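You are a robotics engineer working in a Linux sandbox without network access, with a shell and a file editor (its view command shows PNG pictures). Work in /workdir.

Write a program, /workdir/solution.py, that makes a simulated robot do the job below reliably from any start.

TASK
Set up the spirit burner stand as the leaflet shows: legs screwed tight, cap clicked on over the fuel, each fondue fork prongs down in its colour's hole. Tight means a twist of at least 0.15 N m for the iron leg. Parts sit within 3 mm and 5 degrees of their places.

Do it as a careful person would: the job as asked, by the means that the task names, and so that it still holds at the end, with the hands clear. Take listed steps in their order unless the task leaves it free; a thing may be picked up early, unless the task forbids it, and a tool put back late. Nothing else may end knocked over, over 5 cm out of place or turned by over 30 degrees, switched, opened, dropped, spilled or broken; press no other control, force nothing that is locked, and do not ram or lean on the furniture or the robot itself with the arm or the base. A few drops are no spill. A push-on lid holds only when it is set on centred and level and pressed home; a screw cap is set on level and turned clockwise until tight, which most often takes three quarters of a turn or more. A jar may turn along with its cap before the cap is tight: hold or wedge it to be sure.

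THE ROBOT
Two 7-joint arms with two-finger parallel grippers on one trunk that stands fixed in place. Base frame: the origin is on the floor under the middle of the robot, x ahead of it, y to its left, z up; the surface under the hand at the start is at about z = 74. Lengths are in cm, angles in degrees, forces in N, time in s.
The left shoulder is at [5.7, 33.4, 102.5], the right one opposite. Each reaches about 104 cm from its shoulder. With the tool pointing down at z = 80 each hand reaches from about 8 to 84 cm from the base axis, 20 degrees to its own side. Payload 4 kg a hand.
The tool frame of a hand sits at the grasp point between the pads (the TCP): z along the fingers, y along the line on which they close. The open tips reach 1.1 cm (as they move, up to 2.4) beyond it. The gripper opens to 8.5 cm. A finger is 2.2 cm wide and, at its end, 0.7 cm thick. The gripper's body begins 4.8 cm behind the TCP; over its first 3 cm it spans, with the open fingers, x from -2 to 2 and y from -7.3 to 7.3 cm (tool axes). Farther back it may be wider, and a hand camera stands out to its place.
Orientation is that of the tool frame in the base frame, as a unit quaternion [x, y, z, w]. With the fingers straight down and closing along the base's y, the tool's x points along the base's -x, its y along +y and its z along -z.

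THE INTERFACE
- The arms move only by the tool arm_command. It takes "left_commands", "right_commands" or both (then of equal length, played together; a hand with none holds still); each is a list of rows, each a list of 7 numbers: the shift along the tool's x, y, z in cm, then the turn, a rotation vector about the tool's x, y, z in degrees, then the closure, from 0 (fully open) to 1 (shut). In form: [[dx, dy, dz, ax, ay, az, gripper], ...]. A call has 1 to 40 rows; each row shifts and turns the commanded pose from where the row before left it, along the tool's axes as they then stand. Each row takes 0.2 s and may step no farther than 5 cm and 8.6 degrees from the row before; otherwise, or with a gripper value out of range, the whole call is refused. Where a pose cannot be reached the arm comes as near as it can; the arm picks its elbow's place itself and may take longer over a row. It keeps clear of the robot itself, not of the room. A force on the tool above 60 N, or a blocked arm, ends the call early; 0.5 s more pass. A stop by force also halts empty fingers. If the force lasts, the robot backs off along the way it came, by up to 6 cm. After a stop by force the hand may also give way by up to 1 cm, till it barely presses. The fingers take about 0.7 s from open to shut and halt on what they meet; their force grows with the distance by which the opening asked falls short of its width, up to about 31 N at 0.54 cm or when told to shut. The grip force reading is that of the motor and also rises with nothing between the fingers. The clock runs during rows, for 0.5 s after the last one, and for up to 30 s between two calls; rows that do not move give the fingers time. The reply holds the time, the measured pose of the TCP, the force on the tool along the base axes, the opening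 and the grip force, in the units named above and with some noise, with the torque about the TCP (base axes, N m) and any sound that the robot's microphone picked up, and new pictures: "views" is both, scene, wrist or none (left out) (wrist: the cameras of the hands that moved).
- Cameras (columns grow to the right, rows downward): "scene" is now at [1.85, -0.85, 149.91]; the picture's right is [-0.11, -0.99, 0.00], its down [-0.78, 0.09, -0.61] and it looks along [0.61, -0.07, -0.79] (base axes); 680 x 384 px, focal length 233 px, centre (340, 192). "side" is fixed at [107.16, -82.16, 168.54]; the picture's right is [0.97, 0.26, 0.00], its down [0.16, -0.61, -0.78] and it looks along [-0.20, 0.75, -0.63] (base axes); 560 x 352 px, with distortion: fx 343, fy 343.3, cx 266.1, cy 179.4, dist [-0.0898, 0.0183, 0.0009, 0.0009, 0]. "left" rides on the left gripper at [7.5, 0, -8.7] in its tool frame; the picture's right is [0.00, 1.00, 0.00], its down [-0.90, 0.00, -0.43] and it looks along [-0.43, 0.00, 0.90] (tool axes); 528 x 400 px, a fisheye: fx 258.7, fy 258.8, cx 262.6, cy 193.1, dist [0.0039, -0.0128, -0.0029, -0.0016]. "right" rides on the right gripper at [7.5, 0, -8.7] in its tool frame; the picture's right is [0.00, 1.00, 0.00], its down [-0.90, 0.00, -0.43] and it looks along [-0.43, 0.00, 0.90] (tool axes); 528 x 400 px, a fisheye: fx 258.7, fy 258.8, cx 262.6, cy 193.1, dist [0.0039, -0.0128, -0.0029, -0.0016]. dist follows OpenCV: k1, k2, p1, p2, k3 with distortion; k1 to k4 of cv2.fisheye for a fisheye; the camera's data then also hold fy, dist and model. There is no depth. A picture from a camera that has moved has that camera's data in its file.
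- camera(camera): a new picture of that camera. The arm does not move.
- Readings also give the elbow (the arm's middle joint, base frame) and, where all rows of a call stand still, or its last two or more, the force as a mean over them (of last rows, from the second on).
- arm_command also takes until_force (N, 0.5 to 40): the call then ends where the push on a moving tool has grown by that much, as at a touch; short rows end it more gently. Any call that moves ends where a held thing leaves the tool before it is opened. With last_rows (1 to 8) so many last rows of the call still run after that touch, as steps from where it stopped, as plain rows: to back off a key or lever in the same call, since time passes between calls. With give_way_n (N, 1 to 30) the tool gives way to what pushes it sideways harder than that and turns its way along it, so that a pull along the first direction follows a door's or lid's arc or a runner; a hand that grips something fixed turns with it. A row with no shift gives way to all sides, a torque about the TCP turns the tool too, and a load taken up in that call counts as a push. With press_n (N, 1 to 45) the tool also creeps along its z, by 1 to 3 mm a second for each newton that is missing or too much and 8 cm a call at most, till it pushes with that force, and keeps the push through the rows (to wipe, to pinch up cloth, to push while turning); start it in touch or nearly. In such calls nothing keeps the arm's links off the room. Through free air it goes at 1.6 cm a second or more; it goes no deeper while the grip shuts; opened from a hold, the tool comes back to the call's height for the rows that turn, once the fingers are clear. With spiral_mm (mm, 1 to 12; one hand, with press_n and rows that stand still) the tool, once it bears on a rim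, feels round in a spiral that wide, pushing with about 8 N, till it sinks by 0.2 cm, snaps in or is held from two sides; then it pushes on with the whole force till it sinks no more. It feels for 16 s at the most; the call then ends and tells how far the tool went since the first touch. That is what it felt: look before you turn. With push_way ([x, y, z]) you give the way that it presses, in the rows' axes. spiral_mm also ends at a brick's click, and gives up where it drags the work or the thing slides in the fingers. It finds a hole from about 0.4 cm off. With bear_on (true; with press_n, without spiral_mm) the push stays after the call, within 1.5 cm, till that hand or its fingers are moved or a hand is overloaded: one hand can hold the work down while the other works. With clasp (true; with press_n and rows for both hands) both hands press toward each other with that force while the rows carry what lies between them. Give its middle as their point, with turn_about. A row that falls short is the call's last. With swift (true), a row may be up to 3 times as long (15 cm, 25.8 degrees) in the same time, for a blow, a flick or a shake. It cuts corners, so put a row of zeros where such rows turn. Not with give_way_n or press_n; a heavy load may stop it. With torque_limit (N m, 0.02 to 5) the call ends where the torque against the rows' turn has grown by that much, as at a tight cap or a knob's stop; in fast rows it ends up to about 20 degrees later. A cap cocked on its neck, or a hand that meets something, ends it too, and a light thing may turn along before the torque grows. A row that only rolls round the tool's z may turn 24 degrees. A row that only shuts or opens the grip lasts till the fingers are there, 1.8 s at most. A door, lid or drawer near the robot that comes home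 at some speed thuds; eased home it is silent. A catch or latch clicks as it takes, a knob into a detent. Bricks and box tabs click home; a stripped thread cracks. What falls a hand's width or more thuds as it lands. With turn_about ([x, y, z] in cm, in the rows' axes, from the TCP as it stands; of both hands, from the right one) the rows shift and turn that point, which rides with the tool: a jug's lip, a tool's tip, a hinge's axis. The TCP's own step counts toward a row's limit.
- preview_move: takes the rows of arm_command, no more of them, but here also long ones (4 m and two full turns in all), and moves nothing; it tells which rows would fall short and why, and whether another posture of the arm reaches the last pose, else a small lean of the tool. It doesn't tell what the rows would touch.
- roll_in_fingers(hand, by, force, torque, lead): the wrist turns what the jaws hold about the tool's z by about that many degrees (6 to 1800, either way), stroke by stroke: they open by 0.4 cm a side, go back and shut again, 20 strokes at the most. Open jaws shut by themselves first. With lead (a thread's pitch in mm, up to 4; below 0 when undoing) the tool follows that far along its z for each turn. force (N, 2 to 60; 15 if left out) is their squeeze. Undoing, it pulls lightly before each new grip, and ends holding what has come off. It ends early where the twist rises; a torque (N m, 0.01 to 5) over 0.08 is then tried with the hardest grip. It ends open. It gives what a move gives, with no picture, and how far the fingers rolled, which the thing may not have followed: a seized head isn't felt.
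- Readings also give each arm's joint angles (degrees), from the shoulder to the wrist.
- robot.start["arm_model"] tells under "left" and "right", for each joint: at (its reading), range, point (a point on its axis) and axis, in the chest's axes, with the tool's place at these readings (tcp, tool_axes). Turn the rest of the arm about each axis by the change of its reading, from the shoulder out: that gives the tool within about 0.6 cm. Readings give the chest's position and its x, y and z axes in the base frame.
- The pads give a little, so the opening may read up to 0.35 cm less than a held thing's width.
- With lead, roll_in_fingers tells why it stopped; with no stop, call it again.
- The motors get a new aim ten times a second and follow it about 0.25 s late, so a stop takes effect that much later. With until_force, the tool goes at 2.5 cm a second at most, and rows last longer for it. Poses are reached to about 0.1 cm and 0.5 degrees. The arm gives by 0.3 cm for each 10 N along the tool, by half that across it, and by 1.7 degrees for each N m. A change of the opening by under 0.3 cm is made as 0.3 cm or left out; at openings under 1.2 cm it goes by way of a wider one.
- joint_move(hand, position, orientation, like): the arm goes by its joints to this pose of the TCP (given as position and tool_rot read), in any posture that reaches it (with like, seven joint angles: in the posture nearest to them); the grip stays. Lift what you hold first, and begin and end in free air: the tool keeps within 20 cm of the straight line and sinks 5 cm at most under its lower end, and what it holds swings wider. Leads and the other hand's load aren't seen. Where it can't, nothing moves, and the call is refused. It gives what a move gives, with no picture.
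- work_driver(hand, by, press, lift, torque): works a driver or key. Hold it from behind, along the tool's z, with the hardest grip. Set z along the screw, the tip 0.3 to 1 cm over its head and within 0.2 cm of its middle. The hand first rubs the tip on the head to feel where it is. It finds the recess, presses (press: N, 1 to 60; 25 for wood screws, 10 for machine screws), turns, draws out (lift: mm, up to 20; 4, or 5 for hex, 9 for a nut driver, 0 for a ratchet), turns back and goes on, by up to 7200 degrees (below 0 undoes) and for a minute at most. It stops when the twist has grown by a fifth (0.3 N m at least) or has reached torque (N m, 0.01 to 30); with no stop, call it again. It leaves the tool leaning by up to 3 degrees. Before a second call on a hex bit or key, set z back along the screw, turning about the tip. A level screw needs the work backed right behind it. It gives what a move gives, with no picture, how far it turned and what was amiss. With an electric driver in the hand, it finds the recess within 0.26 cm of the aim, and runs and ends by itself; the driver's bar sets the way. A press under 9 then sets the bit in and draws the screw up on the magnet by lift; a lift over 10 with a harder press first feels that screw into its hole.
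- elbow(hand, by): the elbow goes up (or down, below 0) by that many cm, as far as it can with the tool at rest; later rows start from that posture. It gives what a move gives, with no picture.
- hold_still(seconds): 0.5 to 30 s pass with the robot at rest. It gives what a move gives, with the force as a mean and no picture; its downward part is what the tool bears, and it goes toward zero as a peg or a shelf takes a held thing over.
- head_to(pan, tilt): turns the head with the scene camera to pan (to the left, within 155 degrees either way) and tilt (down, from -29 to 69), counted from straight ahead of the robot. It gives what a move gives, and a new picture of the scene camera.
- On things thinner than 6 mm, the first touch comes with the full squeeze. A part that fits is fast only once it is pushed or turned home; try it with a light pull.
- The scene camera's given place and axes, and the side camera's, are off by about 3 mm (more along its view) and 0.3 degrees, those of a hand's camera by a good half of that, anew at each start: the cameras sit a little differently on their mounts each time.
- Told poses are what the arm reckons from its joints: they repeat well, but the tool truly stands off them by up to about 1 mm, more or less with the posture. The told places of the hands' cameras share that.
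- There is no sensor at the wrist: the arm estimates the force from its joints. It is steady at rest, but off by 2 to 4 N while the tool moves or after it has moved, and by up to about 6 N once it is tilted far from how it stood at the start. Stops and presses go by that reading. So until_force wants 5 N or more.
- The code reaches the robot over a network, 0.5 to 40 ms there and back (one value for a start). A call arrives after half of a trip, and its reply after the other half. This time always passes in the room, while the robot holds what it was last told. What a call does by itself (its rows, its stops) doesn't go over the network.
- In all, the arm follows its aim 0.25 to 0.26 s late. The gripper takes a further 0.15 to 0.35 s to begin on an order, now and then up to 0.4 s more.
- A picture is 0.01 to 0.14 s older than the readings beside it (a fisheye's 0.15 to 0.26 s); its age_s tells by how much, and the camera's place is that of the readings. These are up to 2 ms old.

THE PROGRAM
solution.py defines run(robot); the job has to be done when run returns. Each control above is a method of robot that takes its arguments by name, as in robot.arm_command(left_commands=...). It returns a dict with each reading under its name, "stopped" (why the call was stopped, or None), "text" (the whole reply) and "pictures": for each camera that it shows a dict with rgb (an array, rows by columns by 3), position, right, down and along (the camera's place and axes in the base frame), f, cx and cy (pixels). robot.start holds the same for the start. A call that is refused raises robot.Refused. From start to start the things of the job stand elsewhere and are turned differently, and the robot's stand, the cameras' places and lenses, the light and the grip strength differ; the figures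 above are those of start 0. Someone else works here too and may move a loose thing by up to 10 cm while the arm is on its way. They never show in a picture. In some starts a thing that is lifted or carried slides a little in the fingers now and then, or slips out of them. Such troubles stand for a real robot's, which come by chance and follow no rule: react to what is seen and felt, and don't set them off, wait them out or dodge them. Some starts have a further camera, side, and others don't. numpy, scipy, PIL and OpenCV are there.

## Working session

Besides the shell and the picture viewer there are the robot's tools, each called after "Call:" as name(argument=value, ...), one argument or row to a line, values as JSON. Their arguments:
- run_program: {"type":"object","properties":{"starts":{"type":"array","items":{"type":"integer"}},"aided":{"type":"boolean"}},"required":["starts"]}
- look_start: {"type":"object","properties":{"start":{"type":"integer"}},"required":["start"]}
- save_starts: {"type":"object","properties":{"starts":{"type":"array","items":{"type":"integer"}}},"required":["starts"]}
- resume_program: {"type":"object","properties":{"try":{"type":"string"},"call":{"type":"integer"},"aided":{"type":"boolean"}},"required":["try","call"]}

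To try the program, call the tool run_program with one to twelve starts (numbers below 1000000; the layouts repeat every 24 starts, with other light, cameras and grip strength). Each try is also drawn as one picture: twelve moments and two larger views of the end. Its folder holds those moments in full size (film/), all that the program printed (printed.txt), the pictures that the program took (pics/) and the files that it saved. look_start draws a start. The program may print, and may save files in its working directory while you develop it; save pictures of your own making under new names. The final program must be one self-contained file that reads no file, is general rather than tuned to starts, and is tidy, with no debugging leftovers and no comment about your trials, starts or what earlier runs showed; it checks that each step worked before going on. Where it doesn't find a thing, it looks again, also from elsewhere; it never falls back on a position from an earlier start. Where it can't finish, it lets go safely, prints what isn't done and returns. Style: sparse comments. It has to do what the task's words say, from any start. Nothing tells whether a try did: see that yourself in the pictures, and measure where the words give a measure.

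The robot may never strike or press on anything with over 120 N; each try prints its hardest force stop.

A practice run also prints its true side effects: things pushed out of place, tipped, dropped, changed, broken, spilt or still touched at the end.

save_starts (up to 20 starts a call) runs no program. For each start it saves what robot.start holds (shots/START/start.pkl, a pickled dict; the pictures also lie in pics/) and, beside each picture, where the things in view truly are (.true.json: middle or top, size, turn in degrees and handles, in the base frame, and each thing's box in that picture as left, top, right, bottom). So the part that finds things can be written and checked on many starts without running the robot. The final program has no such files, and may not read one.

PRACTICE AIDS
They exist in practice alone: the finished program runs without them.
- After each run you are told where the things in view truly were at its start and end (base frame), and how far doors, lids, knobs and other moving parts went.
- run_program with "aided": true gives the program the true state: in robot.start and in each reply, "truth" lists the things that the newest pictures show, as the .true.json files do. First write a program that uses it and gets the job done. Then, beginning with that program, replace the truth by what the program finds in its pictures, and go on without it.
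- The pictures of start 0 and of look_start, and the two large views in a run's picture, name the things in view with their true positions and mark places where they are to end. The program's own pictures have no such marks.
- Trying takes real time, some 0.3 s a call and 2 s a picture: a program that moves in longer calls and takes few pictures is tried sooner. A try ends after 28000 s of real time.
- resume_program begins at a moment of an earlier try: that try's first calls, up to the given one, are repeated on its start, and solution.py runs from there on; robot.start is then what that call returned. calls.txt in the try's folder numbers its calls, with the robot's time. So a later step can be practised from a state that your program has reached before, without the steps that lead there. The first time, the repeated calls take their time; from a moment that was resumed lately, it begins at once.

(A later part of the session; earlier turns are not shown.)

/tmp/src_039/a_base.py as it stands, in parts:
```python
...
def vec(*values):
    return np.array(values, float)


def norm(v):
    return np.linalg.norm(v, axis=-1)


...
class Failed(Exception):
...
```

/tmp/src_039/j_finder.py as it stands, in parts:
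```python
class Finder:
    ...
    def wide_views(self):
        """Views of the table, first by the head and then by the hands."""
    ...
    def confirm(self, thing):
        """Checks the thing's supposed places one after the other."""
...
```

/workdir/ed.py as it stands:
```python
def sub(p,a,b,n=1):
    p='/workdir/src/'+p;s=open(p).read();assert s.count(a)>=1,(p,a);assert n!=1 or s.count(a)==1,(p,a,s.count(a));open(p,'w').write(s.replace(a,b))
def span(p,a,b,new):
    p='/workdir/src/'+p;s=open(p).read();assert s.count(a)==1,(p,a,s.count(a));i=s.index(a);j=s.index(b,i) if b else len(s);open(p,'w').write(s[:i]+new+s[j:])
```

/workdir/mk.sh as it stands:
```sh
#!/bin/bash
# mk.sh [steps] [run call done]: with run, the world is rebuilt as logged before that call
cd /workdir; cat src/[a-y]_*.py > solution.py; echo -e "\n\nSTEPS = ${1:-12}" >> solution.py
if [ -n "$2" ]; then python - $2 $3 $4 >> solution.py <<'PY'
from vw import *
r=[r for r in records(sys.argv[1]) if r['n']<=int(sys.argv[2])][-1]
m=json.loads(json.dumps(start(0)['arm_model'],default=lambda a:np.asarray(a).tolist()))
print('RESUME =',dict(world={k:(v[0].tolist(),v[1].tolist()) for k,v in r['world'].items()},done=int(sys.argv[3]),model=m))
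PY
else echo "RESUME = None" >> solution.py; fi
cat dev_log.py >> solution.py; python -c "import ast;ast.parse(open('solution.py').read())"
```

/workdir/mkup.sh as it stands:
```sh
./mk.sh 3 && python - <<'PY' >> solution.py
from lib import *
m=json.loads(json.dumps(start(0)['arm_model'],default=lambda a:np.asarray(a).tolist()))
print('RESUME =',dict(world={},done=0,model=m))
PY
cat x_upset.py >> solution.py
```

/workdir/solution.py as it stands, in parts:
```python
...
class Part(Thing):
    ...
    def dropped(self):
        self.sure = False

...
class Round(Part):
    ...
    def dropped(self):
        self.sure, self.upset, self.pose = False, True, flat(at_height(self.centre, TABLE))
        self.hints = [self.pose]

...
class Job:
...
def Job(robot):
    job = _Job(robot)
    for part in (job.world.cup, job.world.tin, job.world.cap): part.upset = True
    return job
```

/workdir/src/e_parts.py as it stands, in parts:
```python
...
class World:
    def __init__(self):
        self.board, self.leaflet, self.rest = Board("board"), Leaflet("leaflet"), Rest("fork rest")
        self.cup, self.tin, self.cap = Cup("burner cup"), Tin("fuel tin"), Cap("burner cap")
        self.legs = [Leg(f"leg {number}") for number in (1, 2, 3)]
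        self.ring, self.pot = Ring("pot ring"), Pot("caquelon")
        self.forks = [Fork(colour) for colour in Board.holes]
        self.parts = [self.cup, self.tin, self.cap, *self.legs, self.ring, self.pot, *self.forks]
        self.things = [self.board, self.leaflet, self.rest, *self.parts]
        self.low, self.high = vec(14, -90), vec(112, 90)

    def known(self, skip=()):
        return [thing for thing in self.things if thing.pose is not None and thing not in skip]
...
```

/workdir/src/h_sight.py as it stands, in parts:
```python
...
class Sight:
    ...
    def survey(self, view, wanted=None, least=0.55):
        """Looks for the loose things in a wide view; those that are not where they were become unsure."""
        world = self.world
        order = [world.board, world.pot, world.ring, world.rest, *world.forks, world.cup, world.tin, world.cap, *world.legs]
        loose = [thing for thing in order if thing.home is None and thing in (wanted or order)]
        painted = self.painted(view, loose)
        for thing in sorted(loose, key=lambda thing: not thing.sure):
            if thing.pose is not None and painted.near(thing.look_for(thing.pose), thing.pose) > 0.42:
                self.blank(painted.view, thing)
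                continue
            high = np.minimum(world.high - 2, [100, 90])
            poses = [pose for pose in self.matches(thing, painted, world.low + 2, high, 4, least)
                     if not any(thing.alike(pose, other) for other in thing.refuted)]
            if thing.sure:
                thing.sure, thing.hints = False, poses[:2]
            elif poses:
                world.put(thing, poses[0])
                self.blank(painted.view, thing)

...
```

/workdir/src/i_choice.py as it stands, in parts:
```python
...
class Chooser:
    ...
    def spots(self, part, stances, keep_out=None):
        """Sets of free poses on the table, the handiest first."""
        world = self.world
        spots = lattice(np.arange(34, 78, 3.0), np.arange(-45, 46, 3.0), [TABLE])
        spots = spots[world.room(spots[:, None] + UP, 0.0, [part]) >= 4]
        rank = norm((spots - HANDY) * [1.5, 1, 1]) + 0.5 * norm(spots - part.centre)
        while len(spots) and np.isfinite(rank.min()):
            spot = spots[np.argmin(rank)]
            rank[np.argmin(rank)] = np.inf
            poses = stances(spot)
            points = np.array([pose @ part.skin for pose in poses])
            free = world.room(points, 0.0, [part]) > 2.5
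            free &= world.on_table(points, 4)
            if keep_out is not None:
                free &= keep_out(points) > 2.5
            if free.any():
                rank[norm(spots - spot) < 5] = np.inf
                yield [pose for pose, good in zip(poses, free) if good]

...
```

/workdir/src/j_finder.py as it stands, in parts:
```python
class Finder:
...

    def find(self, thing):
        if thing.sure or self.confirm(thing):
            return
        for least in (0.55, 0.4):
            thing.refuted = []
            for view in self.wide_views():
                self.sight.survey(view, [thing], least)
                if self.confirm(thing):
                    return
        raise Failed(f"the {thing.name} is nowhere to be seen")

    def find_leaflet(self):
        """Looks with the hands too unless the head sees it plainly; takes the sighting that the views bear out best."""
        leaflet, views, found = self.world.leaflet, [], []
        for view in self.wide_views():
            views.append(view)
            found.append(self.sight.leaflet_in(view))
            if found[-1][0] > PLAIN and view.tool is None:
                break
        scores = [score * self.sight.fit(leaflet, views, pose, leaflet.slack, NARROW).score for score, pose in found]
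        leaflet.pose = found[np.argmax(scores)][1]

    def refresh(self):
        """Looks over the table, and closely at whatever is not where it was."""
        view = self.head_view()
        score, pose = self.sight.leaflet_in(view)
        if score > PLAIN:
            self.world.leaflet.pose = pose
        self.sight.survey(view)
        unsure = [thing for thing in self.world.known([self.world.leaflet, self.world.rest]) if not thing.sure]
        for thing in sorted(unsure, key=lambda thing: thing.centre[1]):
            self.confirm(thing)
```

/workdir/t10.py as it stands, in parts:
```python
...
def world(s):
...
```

```bash
cd /workdir && PYTHONPATH=. python - <<'EOF'
from ed import *
span('j_finder.py','    def find(self, thing):','    def find_leaflet','''    def seek(self, thing):
        """Looks all over the table for a thing; tells whether it is found."""
        for least in (0.55, 0.4):
            thing.refuted = []
            for view in self.wide_views():
                self.sight.survey(view, [thing], least)
                if self.confirm(thing):
                    return True
        return False

    def find(self, thing):
        if not (thing.sure or self.confirm(thing) or self.seek(thing)):
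            raise Failed(f"the {thing.name} is nowhere to be seen")

''')
sub('j_finder.py','''            self.confirm(thing)
''','''            self.confirm(thing)
        for thing in [self.world.board, *self.world.parts]:
            if thing.pose is None:
                self.seek(thing)
''')
sub('j_finder.py','''Looks over the table, and closely at whatever is not where it was.''','''Looks over the table, closely at whatever is not where it was, and everywhere for what is missing.''')
sub('h_sight.py','world.cup, world.tin, world.cap, *world.legs','world.cup, world.cap, world.tin, *world.legs')
sub('e_parts.py','''        self.low, self.high = vec(14, -90), vec(112, 90)
''','''        self.low, self.high = vec(14, -90), vec(112, 90)
        self.cluttered = []
''')
sub('k_handler.py','''> 0.8:
            raise''','''> 0.8:
            self.world.cluttered.append(part.centre)
            raise''')
sub('i_choice.py','''        while len(spots) and np.isfinite(rank.min()):''','''        rank += sum(30 * (norm(spots - place) < 10) for place in world.cluttered)
        while len(spots) and np.isfinite(rank.min()):''')
EOF
bash mkup.sh
```

```text
(no output)
```

Call:
resume_program(
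  try="039_start13",
  call=388,
  aided=true,
)

```text
start 13: the program ran to its end; ended at 1201 s after 389 calls; force stops 0; side effects: none; picture: runs/045_start13/film.png
truly, at the start (base frame, cm): fondue board middle [62.5, -0.9, 77.5], turned 87.0 degrees; burner cup middle [41.2, 29.8, 75.2], turned 167.0 degrees; fuel tin middle [75.5, 40.8, 75.4], turned -117.0 degrees; pot ring middle [79.4, -40.6, 74.7], turned -67.0 degrees; small caquelon middle [41.5, -39.5, 77.4], turned 84.0 degrees; red dipping fork middle [68.3, 17.7, 76.1], turned 89.0 degrees; yellow dipping fork middle [68.4, 21.9, 76.1], turned 89.0 degrees; green dipping fork middle [68.4, 26.1, 76.1], turned 89.0 degrees; blue dipping fork middle [68.5, 30.3, 76.1], turned 89.0 degrees; iron leg middle [85.6, -4.9, 75.3], turned -52.0 degrees; iron leg middle [75.1, -24.1, 75.3], turned -135.0 degrees; iron leg middle [56.9, -24.0, 75.3], turned -12.0 degrees; burner cap middle [46.2, -2.2, 75.1], turned -125.0 degrees; leaflet middle [31.1, -4.5, 87.3], turned 90.0 degrees
truly, at the end (base frame, cm): fondue board middle [62.3, -0.9, 77.5], turned 86.0 degrees; burner cup middle [62.1, -4.7, 77.2], turned -159.0 degrees; fuel tin middle [62.1, -4.7, 77.8], turned 159.0 degrees; pot ring middle [79.4, -40.6, 74.7], turned -67.0 degrees; small caquelon middle [41.5, -39.5, 77.4], turned 84.0 degrees; red dipping fork middle [68.3, 17.7, 76.1], turned 89.0 degrees; yellow dipping fork middle [68.4, 21.9, 76.1], turned 89.0 degrees; green dipping fork middle [68.4, 26.1, 76.1], turned 89.0 degrees; blue dipping fork middle [68.5, 30.3, 76.1], turned 89.0 degrees; iron leg middle [85.6, -4.9, 75.3], turned -52.0 degrees; iron leg middle [75.1, -24.1, 75.3], turned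 -135.0 degrees; iron leg middle [56.9, -24.0, 75.3], turned -12.0 degrees; burner cap middle [62.1, -4.7, 78.5], turned -106.0 degrees
end 1201 s, cpu 83 s, calls 389
```

```bash
cd /workdir && ./mk.sh 3 037_start122 131 1 && cat >> solution.py <<'EOF'

_run = Job.run
def run2(self):
    self.world.tin.dropped(); self.arms[0].closure = self.arms[1].closure = 0.0; _run(self)
Job.run = run2
EOF
```

```text
(no output)
```

Call:
resume_program(
  try="037_start122",
  call=131,
  aided=true,
)

```text
start 122: the program ran to its end; ended at 514 s after 211 calls; force stops 0; side effects: none; picture: runs/046_start122/film.png
truly, at the start (base frame, cm): fondue board middle [63.4, -2.4, 77.5], turned 91.0 degrees; burner cup middle [47.5, 2.5, 75.2], turned 8.0 degrees; fuel tin middle [44.1, 24.4, 75.4], turned -71.0 degrees; pot ring middle [76.3, -35.3, 74.7], turned 75.0 degrees; small caquelon middle [50.1, -42.6, 77.4], turned 84.0 degrees; red dipping fork middle [68.5, 18.2, 76.1], turned 73.0 degrees; yellow dipping fork middle [69.7, 22.2, 76.1], turned 73.0 degrees; green dipping fork middle [70.9, 26.2, 76.1], turned 73.0 degrees; blue dipping fork middle [72.2, 30.2, 76.1], turned 73.0 degrees; iron leg middle [78.1, -2.0, 75.3], turned -111.0 degrees; iron leg middle [82.0, -17.3, 75.3], turned -144.0 degrees; iron leg middle [69.1, -21.6, 75.3], turned 144.0 degrees; burner cap middle [57.2, 41.7, 75.1], turned -89.0 degrees; leaflet middle [32.6, -3.0, 87.3], turned 90.0 degrees; fork rest middle [72.2, 23.6, 75.0], turned 73.0 degrees
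truly, at the end (base frame, cm): fondue board middle [63.4, -2.4, 77.5], turned 91.0 degrees; burner cup middle [63.4, -6.2, 77.2], turned 24.0 degrees; fuel tin middle [63.5, -6.3, 77.8], turned -107.0 degrees; pot ring middle [76.3, -35.3, 74.7], turned 75.0 degrees; small caquelon middle [50.1, -42.6, 77.4], turned 84.0 degrees; red dipping fork middle [68.2, 17.7, 76.1], turned -117.0 degrees; yellow dipping fork middle [69.7, 22.2, 76.1], turned 73.0 degrees; green dipping fork middle [70.9, 26.2, 76.1], turned 73.0 degrees; blue dipping fork middle [72.2, 30.2, 76.1], turned 73.0 degrees; iron leg middle [78.1, -2.0, 75.3], turned -111.0 degrees; iron leg middle [82.0, -17.3, 75.3], turned -144.0 degrees; iron leg middle [69.1, -21.6, 75.3], turned 144.0 degrees; burner cap middle [63.4, -6.2, 78.5], turned -117.0 degrees
411 s: the burner cap is not where it was
end 514 s, cpu 35 s, calls 211
```

```bash
cd /workdir && grep "cap\|!!\|fork" runs/046_start122/log.txt | cut -c1-150 | head -20; python vw.py 046_start122 $(grep "locate burner cap" runs/046_start122/log.txt | sed -n 1,4p | sed 's/.*c\([0-9]*\)\].*/\1f/')
```

```text
[404s c141] grasp burner cap left cost 3.4 tilt 0 to [63.43 -6.2  77.4 ]
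[411s c146]   locate burner cap False 0.31/126 at [73.69 55.99 76.2 ] by [ 3.36 -1.16 -0.  ] 0.0deg
[411s c146] !! 411 s: the burner cap is not where it was
[421s c152] survey unsure: [('burner cap', [70.0, 57.0])] missing: []
[426s c156]   locate burner cap False 0.45/128 at [69.53 56.13 76.2 ] by [-0.8  -1.02 -0.  ] 0.0deg
[441s c160]   locate burner cap False 0.42/105 at [82.   56.68 76.2 ] by [11.67 -0.47 -0.  ] 0.0deg
[456s c164] survey unsure: [('burner cap', [58.0, 43.0])] missing: []
[461s c168]   locate burner cap True 0.83/128 at [57.18 41.64 76.2 ] by [-0.57 -1.23  0.  ] 0.0deg
[461s c168] grasp burner cap left cost 3.3 tilt 0 to [63.43 -6.2  77.4 ]
[466s c172]   locate burner cap True 0.89/125 at [57.18 41.66 76.2 ] by [0.   0.02 0.  ] 0.0deg
[469s c175]   locate burner cap True 0.84/125 at [57.2  41.67 76.2 ] by [0.02 0.01 0.  ] 0.0deg
[472s c178]   locate burner cap True 0.86/125 at [57.2  41.68 76.2 ] by [0.   0.01 0.  ] 0.0deg
[480s c186]     fit burner cap hand 0.92/89 [ 0.   -0.    0.04 -0.    0.01  0.  ] sd [0.01 0.01 0.02 0.19 0.14 0.2 ]
[488s c192]     fit burner cap hand 0.90/92 [ 0.01 -0.01  0.4  -0.01  0.01  0.  ] sd [0.01 0.01 0.02 0.19 0.14 0.2 ]
[492s c195]     fit burner cap hand 0.96/92 [ 0.    0.    0.01 -0.02  0.02  0.  ] sd [0.01 0.01 0.02 0.19 0.14 0.2 ]
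[500s c201]   LOWERED burner cap 0.16 off [ 0.05 -0.05] F [ 1.5 -0.9  2.3]
[507s c207]   locate burner cap True 0.89/125 at [63.39 -6.32 79.6 ] by [ 0.01 -0.06  0.  ] 0.0deg
[507s c207] DONE burner cap [ 0.  -0.   3.4] -120.0 lean 0.0
```

View /workdir/v/a.png

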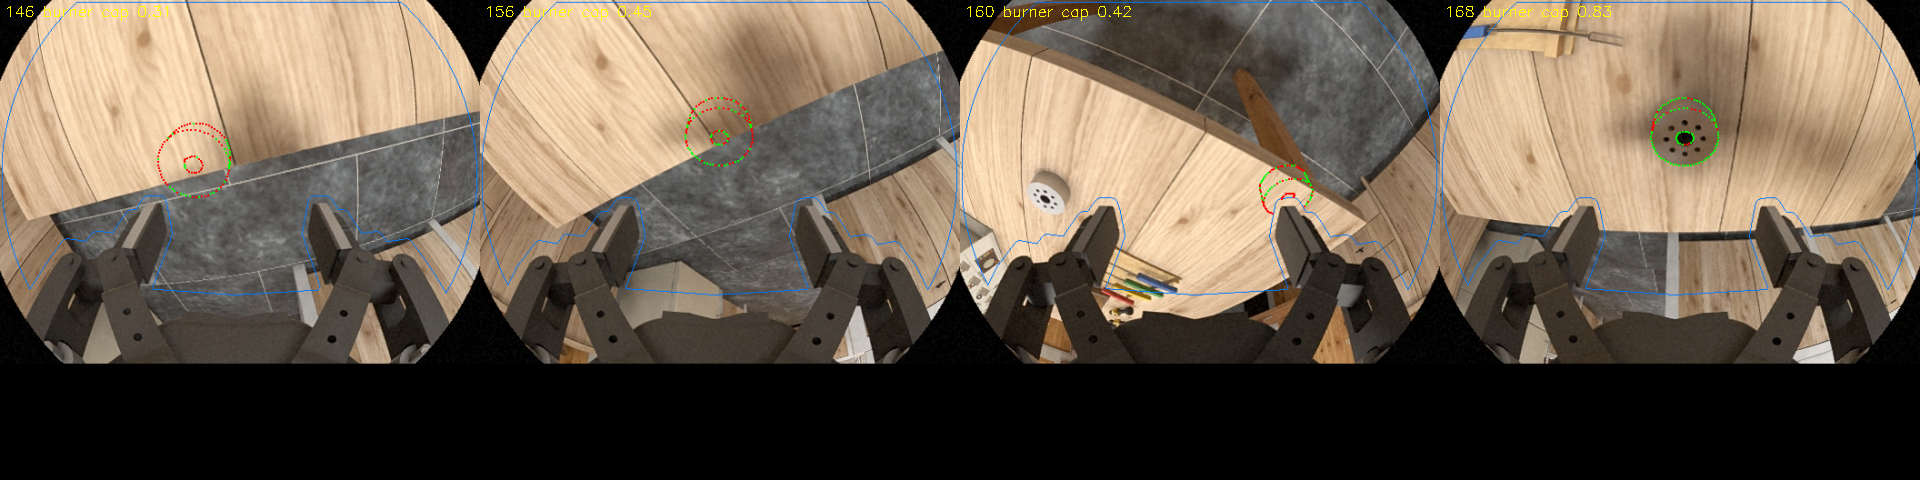

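```bash
cd /workdir && ./mk.sh 12 && rm -rf /tmp/src_047 && cp -r src /tmp/src_047
```

```text
(no output)
```

Call:
run_program(
  starts=[144,145,146,147,148,149,150,151,152,153,154,155],
)

```text
start 144: the program ran to its end; ended at 1517 s after 849 calls; force stops 0; side effects: none; picture: runs/047_start144/film.png
truly, at the start (base frame, cm): fondue board middle [65.8, 8.7, 77.5], turned -96.0 degrees; burner cup middle [77.0, -15.5, 75.2], turned -16.0 degrees; fuel tin middle [90.0, -22.5, 75.4], turned 110.0 degrees; pot ring middle [46.1, 37.5, 74.7], turned -126.0 degrees; small caquelon middle [80.3, 46.0, 77.4], turned -80.0 degrees; red dipping fork middle [58.4, -13.8, 76.1], turned -99.0 degrees; yellow dipping fork middle [57.7, -17.9, 76.1], turned -99.0 degrees; green dipping fork middle [57.0, -22.1, 76.1], turned -99.0 degrees; blue dipping fork middle [56.4, -26.2, 76.1], turned -99.0 degrees; iron leg middle [39.8, 18.7, 75.3], turned 48.0 degrees; iron leg middle [51.1, 5.3, 75.3], turned -99.0 degrees; iron leg middle [83.4, 14.3, 75.3], turned 69.0 degrees; burner cap middle [71.7, -33.8, 75.1], turned 92.0 degrees; fork rest middle [55.4, -19.7, 75.0], turned -99.0 degrees
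truly, at the end (base frame, cm): fondue board middle [64.9, 10.3, 77.5], turned -95.0 degrees; burner cup middle [65.2, 14.0, 77.2], turned 8.0 degrees; fuel tin middle [65.2, 14.1, 77.8], turned -79.0 degrees; pot ring middle [65.3, 14.0, 85.3], turned -95.0 degrees; small caquelon middle [62.8, 16.6, 88.9], turned 135.0 degrees; red dipping fork middle [58.1, 0.7, 87.0], turned 115.0 degrees; yellow dipping fork middle [61.9, 0.3, 87.0], turned 175.0 degrees; green dipping fork middle [65.6, -1.2, 87.0], turned -21.0 degrees; blue dipping fork middle [70.0, -1.6, 87.0], turned 10.0 degrees; iron leg middle [62.5, 19.8, 80.7], turned 76.0 degrees; iron leg middle [61.5, 8.8, 80.7], turned -132.0 degrees; iron leg middle [71.6, 13.4, 80.7], turned 132.0 degrees; burner cap middle [65.2, 14.0, 78.5], turned 68.0 degrees
end 1517 s, cpu 35 s, calls 849

start 145: the program ran to its end; ended at 1642 s after 928 calls; force stops 0; side effects: none; picture: runs/047_start145/film.png
truly, at the start (base frame, cm): fondue board middle [58.1, -3.5, 77.5], turned -175.0 degrees; burner cup middle [50.7, 19.5, 75.2], turned 121.0 degrees; fuel tin middle [51.6, 28.1, 75.4], turned -75.0 degrees; pot ring middle [71.3, -48.2, 74.7], turned 60.0 degrees; small caquelon middle [40.2, -45.2, 77.4], turned -90.0 degrees; red dipping fork middle [68.8, 16.6, 76.1], turned 88.0 degrees; yellow dipping fork middle [68.9, 20.8, 76.1], turned 88.0 degrees; green dipping fork middle [69.1, 25.0, 76.1], turned 88.0 degrees; blue dipping fork middle [69.3, 29.2, 76.1], turned 88.0 degrees; iron leg middle [80.1, -8.3, 75.3], turned -12.0 degrees; iron leg middle [73.1, -30.0, 75.3], turned -171.0 degrees; iron leg middle [54.1, -51.4, 75.3], turned -11.0 degrees; burner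 cap middle [39.9, 30.8, 75.1], turned 67.0 degrees; leaflet middle [31.1, -9.5, 87.3], turned 90.0 degrees; fork rest middle [71.0, 22.9, 75.0], turned 88.0 degrees
truly, at the end (base frame, cm): fondue board middle [57.9, -2.4, 77.5], turned -174.0 degrees; burner cup middle [61.7, -2.0, 77.2], turned 112.0 degrees; fuel tin middle [61.7, -2.0, 77.8], turned -96.0 degrees; pot ring middle [61.6, -2.0, 85.3], turned 67.0 degrees; small caquelon middle [63.7, 0.9, 88.9], turned 57.0 degrees; red dipping fork middle [46.3, 1.8, 87.0], turned -23.0 degrees; yellow dipping fork middle [47.4, -1.2, 87.0], turned 141.0 degrees; green dipping fork middle [47.1, -5.2, 87.0], turned -144.0 degrees; blue dipping fork middle [48.4, -9.2, 87.0], turned 126.0 degrees; iron leg middle [55.8, 0.6, 80.7], turned 81.0 degrees; iron leg middle [66.8, 1.8, 80.7], turned -95.0 degrees; iron leg middle [62.3, -8.4, 80.7], turned -83.0 degrees; burner cap middle [61.7, -2.0, 78.5], turned 40.0 degrees
end 1642 s, cpu 82 s, calls 928

start 146: the program ran to its end; ended at 1577 s after 882 calls; force stops 0; side effects: none; picture: runs/047_start146/film.png
truly, at the start (base frame, cm): fondue board middle [63.4, -2.4, 77.5], turned 91.0 degrees; burner cup middle [47.5, 2.6, 75.2], turned 8.0 degrees; fuel tin middle [44.1, 24.4, 75.4], turned -71.0 degrees; pot ring middle [76.3, -35.3, 74.7], turned 75.0 degrees; small caquelon middle [50.1, -42.6, 77.4], turned 84.0 degrees; red dipping fork middle [68.5, 18.2, 76.1], turned 73.0 degrees; yellow dipping fork middle [69.7, 22.2, 76.1], turned 73.0 degrees; green dipping fork middle [70.9, 26.2, 76.1], turned 73.0 degrees; blue dipping fork middle [72.1, 30.2, 76.1], turned 73.0 degrees; iron leg middle [78.1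, -2.0, 75.3], turned -111.0 degrees; iron leg middle [82.0, -17.2, 75.3], turned -144.0 degrees; iron leg middle [69.1, -21.6, 75.3], turned 144.0 degrees; burner cap middle [57.2, 41.7, 75.1], turned -89.0 degrees; leaflet middle [32.6, -2.9, 87.3], turned 90.0 degrees; fork rest middle [72.2, 23.6, 75.0], turned 73.0 degrees
truly, at the end (base frame, cm): fondue board middle [63.3, -2.5, 77.5], turned 90.0 degrees; burner cup middle [63.4, -6.2, 77.2], turned 23.0 degrees; fuel tin middle [63.4, -6.2, 77.8], turned -102.0 degrees; pot ring middle [63.3, -6.2, 85.3], turned 90.0 degrees; small caquelon middle [66.0, -8.7, 88.9], turned -40.0 degrees; red dipping fork middle [69.5, 7.6, 87.0], turned 15.0 degrees; yellow dipping fork middle [65.9, 8.6, 87.0], turned 120.0 degrees; green dipping fork middle [61.8, 8.5, 87.0], turned 120.0 degrees; blue dipping fork middle [57.7, 8.5, 87.0], turned 120.0 degrees; iron leg middle [66.5, -0.7, 80.7], turned -99.0 degrees; iron leg middle [56.9, -6.3, 80.7], turned -54.0 degrees; iron leg middle [66.5, -11.8, 80.7], turned -160.0 degrees; burner cap middle [63.4, -6.2, 78.5], turned -119.0 degrees
490 s: the leg 2 is not where it was
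end 1577 s, cpu 45 s, calls 882

start 147: the program ran to its end; ended at 1375 s after 720 calls; force stops 0; side effects: none; picture: runs/047_start147/film.png
truly, at the start (base frame, cm): fondue board middle [56.3, 2.9, 77.5], turned 8.0 degrees; burner cup middle [78.4, -37.2, 75.2], turned 92.0 degrees; fuel tin middle [79.6, -16.5, 75.4], turned 102.0 degrees; pot ring middle [58.3, 41.0, 74.7], turned -94.0 degrees; small caquelon middle [81.6, 40.7, 77.4], turned -45.0 degrees; red dipping fork middle [53.4, -14.6, 76.1], turned -81.0 degrees; yellow dipping fork middle [54.0, -18.8, 76.1], turned -81.0 degrees; green dipping fork middle [54.7, -22.9, 76.1], turned -81.0 degrees; blue dipping fork middle [55.4, -27.1, 76.1], turned -81.0 degrees; iron leg middle [45.1, 19.1, 75.3], turned 104.0 degrees; iron leg middle [38.7, 22.7, 75.3], turned -70.0 degrees; iron leg middle [57.3, 21.3, 75.3], turned 48.0 degrees; burner cap middle [58.7, -43.9, 75.1], turned -179.0 degrees; fork rest middle [52.4, -21.2, 75.0], turned -81.0 degrees
truly, at the end (base frame, cm): fondue board middle [56.0, 2.8, 77.5], turned 7.0 degrees; burner cup middle [52.3, 2.4, 77.2], turned 175.0 degrees; fuel tin middle [52.3, 2.4, 77.8], turned -174.0 degrees; pot ring middle [52.3, 2.4, 85.3], turned -113.0 degrees; small caquelon middle [50.5, -0.8, 88.9], turned -123.0 degrees; red dipping fork middle [67.9, -1.4, 87.0], turned 127.0 degrees; yellow dipping fork middle [67.3, 1.6, 87.0], turned 37.0 degrees; green dipping fork middle [66.9, 5.5, 87.0], turned 36.0 degrees; blue dipping fork middle [65.7, 9.6, 87.0], turned -23.0 degrees; iron leg middle [58.2, -0.1, 80.7], turned 155.0 degrees; iron leg middle [51.5, 8.7, 80.7], turned -79.0 degrees; iron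 leg middle [47.2, -1.5, 80.7], turned 41.0 degrees; burner cap middle [52.3, 2.4, 78.5], turned -141.0 degrees
end 1375 s, cpu 32 s, calls 720

start 148: the program ran to its end; ended at 1411 s after 763 calls; force stops 0; side effects: none; picture: runs/047_start148/film.png
truly, at the start (base frame, cm): fondue board middle [59.6, 3.6, 77.5], turned 99.0 degrees; burner cup middle [55.0, -43.0, 75.2], turned -16.0 degrees; fuel tin middle [76.5, -41.8, 75.4], turned -121.0 degrees; pot ring middle [42.6, 35.4, 74.7], turned -13.0 degrees; small caquelon middle [75.9, 34.2, 77.4], turned -88.0 degrees; red dipping fork middle [61.9, -17.4, 76.1], turned -83.0 degrees; yellow dipping fork middle [62.4, -21.6, 76.1], turned -83.0 degrees; green dipping fork middle [62.9, -25.8, 76.1], turned -83.0 degrees; blue dipping fork middle [63.4, -29.9, 76.1], turned -83.0 degrees; iron leg middle [31.8, 8.0, 75.3], turned 48.0 degrees; iron leg middle [57.6, 35.7, 75.3], turned -67.0 degrees; iron leg middle [76.9, 13.4, 75.3], turned 9.0 degrees; burner cap middle [82.4, -27.8, 75.1], turned 145.0 degrees; fork rest middle [60.6, -23.9, 75.0], turned -83.0 degrees
truly, at the end (base frame, cm): fondue board middle [59.6, 3.5, 77.5], turned 99.0 degrees; burner cup middle [60.2, -0.1, 77.2], turned 23.0 degrees; fuel tin middle [60.2, -0.1, 77.8], turned -79.0 degrees; pot ring middle [60.3, -0.1, 85.3], turned 99.0 degrees; small caquelon middle [63.2, -2.1, 88.9], turned -31.0 degrees; red dipping fork middle [64.4, 15.5, 87.0], turned 129.0 degrees; yellow dipping fork middle [60.4, 14.8, 87.0], turned 129.0 degrees; green dipping fork middle [56.5, 14.2, 87.0], turned 129.0 degrees; blue dipping fork middle [52.5, 13.7, 87.0], turned 144.0 degrees; iron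 leg middle [64.2, -5.2, 80.7], turned -124.0 degrees; iron leg middle [53.9, -1.2, 80.7], turned 74.0 degrees; iron leg middle [62.5, 5.8, 80.7], turned -72.0 degrees; burner cap middle [60.2, -0.1, 78.5], turned -131.0 degrees
end 1411 s, cpu 30 s, calls 763

start 149: the program ran to its end; ended at 1923 s after 1137 calls; force stops 0; side effects: none; picture: runs/047_start149/film.png
truly, at the start (base frame, cm): fondue board middle [70.9, -5.9, 77.5], turned -89.0 degrees; burner cup middle [66.7, 36.8, 75.2], turned -133.0 degrees; fuel tin middle [79.5, 28.2, 75.4], turned -79.0 degrees; pot ring middle [78.6, -38.4, 74.7], turned -8.0 degrees; small caquelon middle [43.7, -42.3, 77.4], turned -139.0 degrees; red dipping fork middle [60.7, 13.1, 76.1], turned 92.0 degrees; yellow dipping fork middle [60.5, 17.2, 76.1], turned 92.0 degrees; green dipping fork middle [60.4, 21.4, 76.1], turned 92.0 degrees; blue dipping fork middle [60.3, 25.6, 76.1], turned 92.0 degrees; iron leg middle [85.9, 10.8, 75.3], turned 60.0 degrees; iron leg middle [52.5, 1.5, 75.3], turned 107.0 degrees; iron leg middle [54.0, -13.4, 75.3], turned -127.0 degrees; burner cap middle [52.7, 35.0, 75.1], turned -125.0 degrees; leaflet middle [36.1, -4.5, 87.3], turned 90.0 degrees; fork rest middle [62.5, 19.4, 75.0], turned 92.0 degrees
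truly, at the end (base frame, cm): fondue board middle [61.6, -6.6, 77.5], turned -74.0 degrees; burner cup middle [60.6, -3.0, 77.2], turned -151.0 degrees; fuel tin middle [60.6, -3.0, 77.8], turned -139.0 degrees; pot ring middle [60.5, -2.9, 85.3], turned 46.0 degrees; small caquelon middle [57.3, -1.6, 88.9], turned 156.0 degrees; red dipping fork middle [58.6, -18.0, 87.0], turned -164.0 degrees; yellow dipping fork middle [62.6, -18.3, 87.0], turned 1.0 degrees; green dipping fork middle [66.5, -16.8, 87.0], turned 1.0 degrees; blue dipping fork middle [70.4, -15.8, 87.0], turned 1.0 degrees; iron leg middle [59.0, -9.2, 80.7], turned 120.0 degrees; iron leg middle [55.9, 1.5, 80.7], turned -61.0 degrees; iron leg middle [66.7, -1.2, 80.7], turned -45.0 degrees; burner cap middle [60.6, -3.0, 78.5], turned -87.0 degrees
378 s: the cap does not click
the burner cap met something on the way down
480 s: the cap does not click
the burner cap met something on the way down
end 1923 s, cpu 56 s, calls 1137

start 150: the program ran to its end; ended at 1660 s after 959 calls; force stops 0; side effects: none; picture: runs/047_start150/film.png
truly, at the start (base frame, cm): fondue board middle [69.5, -4.2, 77.5], turned 90.0 degrees; burner cup middle [52.5, -1.7, 75.2], turned -62.0 degrees; fuel tin middle [74.5, 36.6, 75.4], turned -50.0 degrees; pot ring middle [86.1, -39.8, 74.7], turned -18.0 degrees; small caquelon middle [47.9, -48.2, 77.4], turned -46.0 degrees; red dipping fork middle [65.3, 15.1, 76.1], turned 98.0 degrees; yellow dipping fork middle [64.7, 19.3, 76.1], turned 98.0 degrees; green dipping fork middle [64.1, 23.5, 76.1], turned 98.0 degrees; blue dipping fork middle [63.5, 27.6, 76.1], turned 98.0 degrees; iron leg middle [68.2, -24.0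, 75.3], turned -55.0 degrees; iron leg middle [51.5, -13.0, 75.3], turned -127.0 degrees; iron leg middle [88.6, -13.3, 75.3], turned 115.0 degrees; burner cap middle [46.5, 30.6, 75.1], turned 141.0 degrees; leaflet middle [36.1, -4.5, 87.3], turned 90.0 degrees; fork rest middle [66.4, 21.7, 75.0], turned 98.0 degrees
truly, at the end (base frame, cm): fondue board middle [66.0, -10.0, 77.5], turned 87.0 degrees; burner cup middle [65.9, -13.8, 77.2], turned -79.0 degrees; fuel tin middle [66.0, -13.8, 77.8], turned -115.0 degrees; pot ring middle [65.8, -13.8, 85.3], turned 87.0 degrees; small caquelon middle [68.5, -16.2, 88.9], turned -43.0 degrees; red dipping fork middle [72.7, -0.2, 87.0], turned 12.0 degrees; yellow dipping fork middle [69.2, 0.9, 87.0], turned 118.0 degrees; green dipping fork middle [65.1, 1.0, 87.0], turned 117.0 degrees; blue dipping fork middle [61.0, 1.2, 87.0], turned 117.0 degrees; iron leg middle [68.8, -19.5, 80.7], turned 109.0 degrees; iron leg middle [59.4, -13.5, 80.7], turned 94.0 degrees; iron leg middle [69.3, -8.4, 80.7], turned 70.0 degrees; burner cap middle [65.9, -13.8, 78.5], turned 62.0 degrees
110 s: the leg 2 has moved
end 1660 s, cpu 42 s, calls 959

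start 151: the program ran to its end; ended at 1945 s after 1143 calls; force stops 0; side effects: none; picture: runs/047_start151/film.png
truly, at the start (base frame, cm): fondue board middle [81.9, -9.1, 77.5], turned -12.0 degrees; burner cup middle [52.9, 8.9, 75.2], turned -4.0 degrees; fuel tin middle [46.2, 12.6, 75.4], turned -13.0 degrees; pot ring middle [66.2, -48.0, 74.7], turned -4.0 degrees; small caquelon middle [47.9, -47.5, 77.4], turned 95.0 degrees; red dipping fork middle [68.9, 8.5, 76.1], turned 83.0 degrees; yellow dipping fork middle [69.4, 12.6, 76.1], turned 83.0 degrees; green dipping fork middle [69.9, 16.8, 76.1], turned 83.0 degrees; blue dipping fork middle [70.5, 21.0, 76.1], turned 83.0 degrees; iron leg middle [58.3, -10.3, 75.3], turned 113.0 degrees; iron leg middle [54.7, -22.5, 75.3], turned 38.0 degrees; iron leg middle [68.3, -32.5, 75.3], turned 13.0 degrees; burner cap middle [50.3, 21.8, 75.1], turned -122.0 degrees; leaflet middle [35.0, -13.4, 87.3], turned 86.0 degrees; fork rest middle [71.6, 14.5, 75.0], turned 83.0 degrees
truly, at the end (base frame, cm): fondue board middle [68.5, -9.5, 77.5], turned -9.0 degrees; burner cup middle [64.9, -8.9, 77.2], turned -22.0 degrees; fuel tin middle [64.9, -8.9, 77.8], turned -34.0 degrees; pot ring middle [64.8, -8.9, 85.3], turned -9.0 degrees; small caquelon middle [62.2, -11.2, 88.9], turned -139.0 degrees; red dipping fork middle [78.7, -17.3, 87.0], turned 66.0 degrees; yellow dipping fork middle [79.1, -13.9, 87.0], turned 22.0 degrees; green dipping fork middle [79.7, -9.8, 87.0], turned 21.0 degrees; blue dipping fork middle [80.5, -5.5, 87.0], turned 66.0 degrees; iron leg middle [58.9, -11.2, 80.7], turned 138.0 degrees; iron leg middle [65.8, -2.6, 80.7], turned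 -63.0 degrees; iron leg middle [69.8, -13.0, 80.7], turned -4.0 degrees; burner cap middle [64.9, -8.9, 78.5], turned -148.0 degrees
105 s: the leg 2 slipped out of the fingers
226 s: the fingers missed the board
325 s: the burner cup slipped out of the fingers
455 s: the burner cap has moved
826 s: the leg 2 slipped out of the fingers
end 1945 s, cpu 68 s, calls 1143

start 152: the program ran to its end; ended at 1510 s after 826 calls; force stops 0; side effects: none; picture: runs/047_start152/film.png
truly, at the start (base frame, cm): fondue board middle [49.3, 4.7, 77.5], turned -2.0 degrees; burner cup middle [72.5, 7.6, 75.2], turned -149.0 degrees; fuel tin middle [75.3, -11.7, 75.4], turned 151.0 degrees; pot ring middle [48.9, 36.1, 74.7], turned 78.0 degrees; small caquelon middle [79.9, 48.9, 77.4], turned 63.0 degrees; red dipping fork middle [55.7, -15.1, 76.1], turned -83.0 degrees; yellow dipping fork middle [56.2, -19.3, 76.1], turned -83.0 degrees; green dipping fork middle [56.7, -23.4, 76.1], turned -83.0 degrees; blue dipping fork middle [57.2, -27.6, 76.1], turned -83.0 degrees; iron leg middle [73.6, 25.7, 75.3], turned 108.0 degrees; iron leg middle [39.7, 20.4, 75.3], turned 154.0 degrees; iron leg middle [74.1, 15.9, 75.3], turned -7.0 degrees; burner cap middle [78.2, -31.2, 75.1], turned -49.0 degrees; fork rest middle [54.5, -21.6, 75.0], turned -83.0 degrees
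truly, at the end (base frame, cm): fondue board middle [49.2, 4.7, 77.5], turned -2.0 degrees; burner cup middle [45.4, 4.8, 77.2], turned -178.0 degrees; fuel tin middle [45.3, 4.7, 77.8], turned -107.0 degrees; pot ring middle [45.5, 4.8, 85.3], turned 117.0 degrees; small caquelon middle [43.1, 2.3, 88.9], turned -132.0 degrees; red dipping fork middle [60.3, -1.5, 87.0], turned 117.0 degrees; yellow dipping fork middle [59.6, 1.7, 87.0], turned -32.0 degrees; green dipping fork middle [59.7, 5.7, 87.0], turned -32.0 degrees; blue dipping fork middle [59.9, 9.7, 87.0], turned -32.0 degrees; iron leg middle [45.7, 11.2, 80.7], turned 79.0 degrees; iron leg middle [39.8, 1.8, 80.7], turned 20.0 degrees; iron leg middle [50.9, 1.4, 80.7], turned 118.0 degrees; burner cap middle [45.4, 4.8, 78.5], turned 71.0 degrees
504 s: the leg 2 slipped out of the fingers
873 s: the leg 3 has slid too far to be screwed in
end 1510 s, cpu 36 s, calls 826

start 153: the program ran to its end; ended at 1644 s after 910 calls; force stops 0; side effects: none; picture: runs/047_start153/film.png
truly, at the start (base frame, cm): fondue board middle [59.8, -1.0, 77.5], turned 19.0 degrees; burner cup middle [48.2, 22.4, 75.2], turned -25.0 degrees; fuel tin middle [34.2, 25.0, 75.4], turned -77.0 degrees; pot ring middle [74.5, -37.3, 74.7], turned 173.0 degrees; small caquelon middle [47.4, -41.5, 77.4], turned 92.0 degrees; red dipping fork middle [67.4, 18.1, 76.1], turned 87.0 degrees; yellow dipping fork middle [67.7, 22.3, 76.1], turned 87.0 degrees; green dipping fork middle [67.9, 26.5, 76.1], turned 87.0 degrees; blue dipping fork middle [68.1, 30.7, 76.1], turned 87.0 degrees; iron leg middle [84.4, 0.0, 75.3], turned 58.0 degrees; iron leg middle [62.4, -33.8, 75.3], turned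 97.0 degrees; iron leg middle [63.2, -19.6, 75.3], turned 159.0 degrees; burner cap middle [58.1, 38.5, 75.1], turned -177.0 degrees; leaflet middle [31.6, -5.8, 87.3], turned 91.0 degrees; fork rest middle [69.8, 24.3, 75.0], turned 87.0 degrees
truly, at the end (base frame, cm): fondue board middle [59.6, -1.2, 77.5], turned 19.0 degrees; burner cup middle [56.1, -2.4, 77.2], turned -29.0 degrees; fuel tin middle [56.2, -2.3, 77.8], turned -105.0 degrees; pot ring middle [56.0, -2.4, 85.3], turned 139.0 degrees; small caquelon middle [54.8, -5.6, 88.9], turned -111.0 degrees; red dipping fork middle [72.2, -2.9, 87.0], turned 126.0 degrees; yellow dipping fork middle [71.0, 0.5, 87.0], turned 94.0 degrees; green dipping fork middle [69.0, 3.6, 87.0], turned -11.0 degrees; blue dipping fork middle [67.6, 7.4, 87.0], turned -11.0 degrees; iron leg middle [51.9, -7.3, 80.7], turned 68.0 degrees; iron leg middle [53.9, 3.6, 80.7], turned 142.0 degrees; iron leg middle [62.4, -3.6, 80.7], turned -82.0 degrees; burner cap middle [56.1, -2.4, 78.5], turned 141.0 degrees
end 1644 s, cpu 38 s, calls 910

start 154: the program ran to its end; ended at 1504 s after 807 calls; force stops 0; side effects: none; picture: runs/047_start154/film.png
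truly, at the start (base frame, cm): fondue board middle [50.3, 3.4, 77.5], turned -115.0 degrees; burner cup middle [71.7, -27.7, 75.2], turned 24.0 degrees; fuel tin middle [79.3, -23.2, 75.4], turned -153.0 degrees; pot ring middle [57.6, 47.6, 74.7], turned -6.0 degrees; small caquelon middle [80.9, 42.4, 77.4], turned 85.0 degrees; red dipping fork middle [54.0, -17.5, 76.1], turned -85.0 degrees; yellow dipping fork middle [54.4, -21.7, 76.1], turned -85.0 degrees; green dipping fork middle [54.8, -25.9, 76.1], turned -85.0 degrees; blue dipping fork middle [55.2, -30.0, 76.1], turned -85.0 degrees; iron leg middle [72.7, 5.6, 75.3], turned 52.0 degrees; iron leg middle [52.0, 34.0, 75.3], turned 179.0 degrees; iron leg middle [71.9, 21.2, 75.3], turned -99.0 degrees; burner cap middle [62.2, -42.3, 75.1], turned -132.0 degrees; fork rest middle [52.6, -23.9, 75.0], turned -85.0 degrees
truly, at the end (base frame, cm): fondue board middle [50.3, 3.5, 77.5], turned -115.0 degrees; burner cup middle [51.8, 6.8, 77.2], turned 62.0 degrees; fuel tin middle [51.8, 6.8, 77.8], turned -70.0 degrees; pot ring middle [51.9, 6.9, 85.3], turned 5.0 degrees; small caquelon middle [50.5, 10.0, 88.9], turned 114.0 degrees; red dipping fork middle [40.7, -3.3, 87.0], turned 125.0 degrees; yellow dipping fork middle [44.4, -4.8, 87.0], turned 139.0 degrees; green dipping fork middle [48.0, -6.8, 87.0], turned 125.0 degrees; blue dipping fork middle [50.6, -9.3, 87.0], turned -41.0 degrees; iron leg middle [51.3, 13.2, 80.7], turned -132.0 degrees; iron leg middle [46.6, 3.2, 80.7], turned 158.0 degrees; iron leg middle [57.6, 4.1, 80.7], turned 174.0 degrees; burner cap middle [51.8, 6.8, 78.5], turned -86.0 degrees
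554 s: the leg 2 is not where it was
end 1504 s, cpu 32 s, calls 807

start 155: the program ran to its end; ended at 651 s after 379 calls; force stops 0; side effects: none; picture: runs/047_start155/film.png
truly, at the start (base frame, cm): fondue board middle [52.0, 9.5, 77.5], turned 162.0 degrees; burner cup middle [84.1, -13.0, 75.2], turned -133.0 degrees; fuel tin middle [49.1, -28.7, 75.4], turned -110.0 degrees; pot ring middle [47.5, 41.4, 74.7], turned -53.0 degrees; small caquelon middle [80.3, 59.3, 77.4], turned 114.0 degrees; red dipping fork middle [66.2, -7.6, 76.1], turned -90.0 degrees; yellow dipping fork middle [66.1, -11.8, 76.1], turned -90.0 degrees; green dipping fork middle [66.1, -16.0, 76.1], turned -90.0 degrees; blue dipping fork middle [66.1, -20.2, 76.1], turned -90.0 degrees; iron leg middle [66.3, 40.7, 75.3], turned 81.0 degrees; iron leg middle [76.4, 24.2, 75.3], turned -157.0 degrees; iron leg middle [82.8, 40.9, 75.3], turned 155.0 degrees; burner cap middle [68.0, -33.1, 75.1], turned -137.0 degrees; fork rest middle [64.1, -13.8, 75.0], turned -90.0 degrees
truly, at the end (base frame, cm): fondue board middle [52.0, 9.5, 77.5], turned 162.0 degrees; burner cup middle [54.1, -2.8, 76.4], turned -63.0 degrees; fuel tin middle [49.1, -28.7, 75.4], turned -110.0 degrees; pot ring middle [47.5, 41.4, 74.7], turned -53.0 degrees; small caquelon middle [80.3, 59.3, 77.4], turned 114.0 degrees; red dipping fork middle [50.8, -22.0, 74.5], turned -120.0 degrees; yellow dipping fork middle [73.0, 8.0, 74.5], turned 0.0 degrees; green dipping fork middle [39.0, -22.2, 74.5], turned 30.0 degrees; blue dipping fork middle [66.1, -20.2, 76.1], turned -90.0 degrees; iron leg middle [66.3, 40.7, 75.3], turned 81.0 degrees; iron leg middle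 [76.4, 24.2, 75.3], turned -157.0 degrees; iron leg middle [82.8, 40.9, 75.3], turned 155.0 degrees; burner cap middle [68.0, -33.1, 75.1], turned -137.0 degrees
159 s: the burner cup slipped out of the fingers
330 s: no way is found to bring the burner cup to its place
355 s: the burner cup is not where it was
416 s: the burner cup is not where it was
496 s: the burner cup has moved
529 s: the burner cup is not where it was
569 s: no way is found to bring the burner cup to its place
639 s: the burner cup is not where it was
Not done: fit the burner cup; fit the fuel tin; fit the burner cap; fit the leg 1; fit the leg 2; fit the leg 3; fit the pot ring; fit the caquelon; fit the red fork; fit the yellow fork; fit the green fork; fit the blue fork; check the stand
end 651 s, cpu 89 s, calls 379
```

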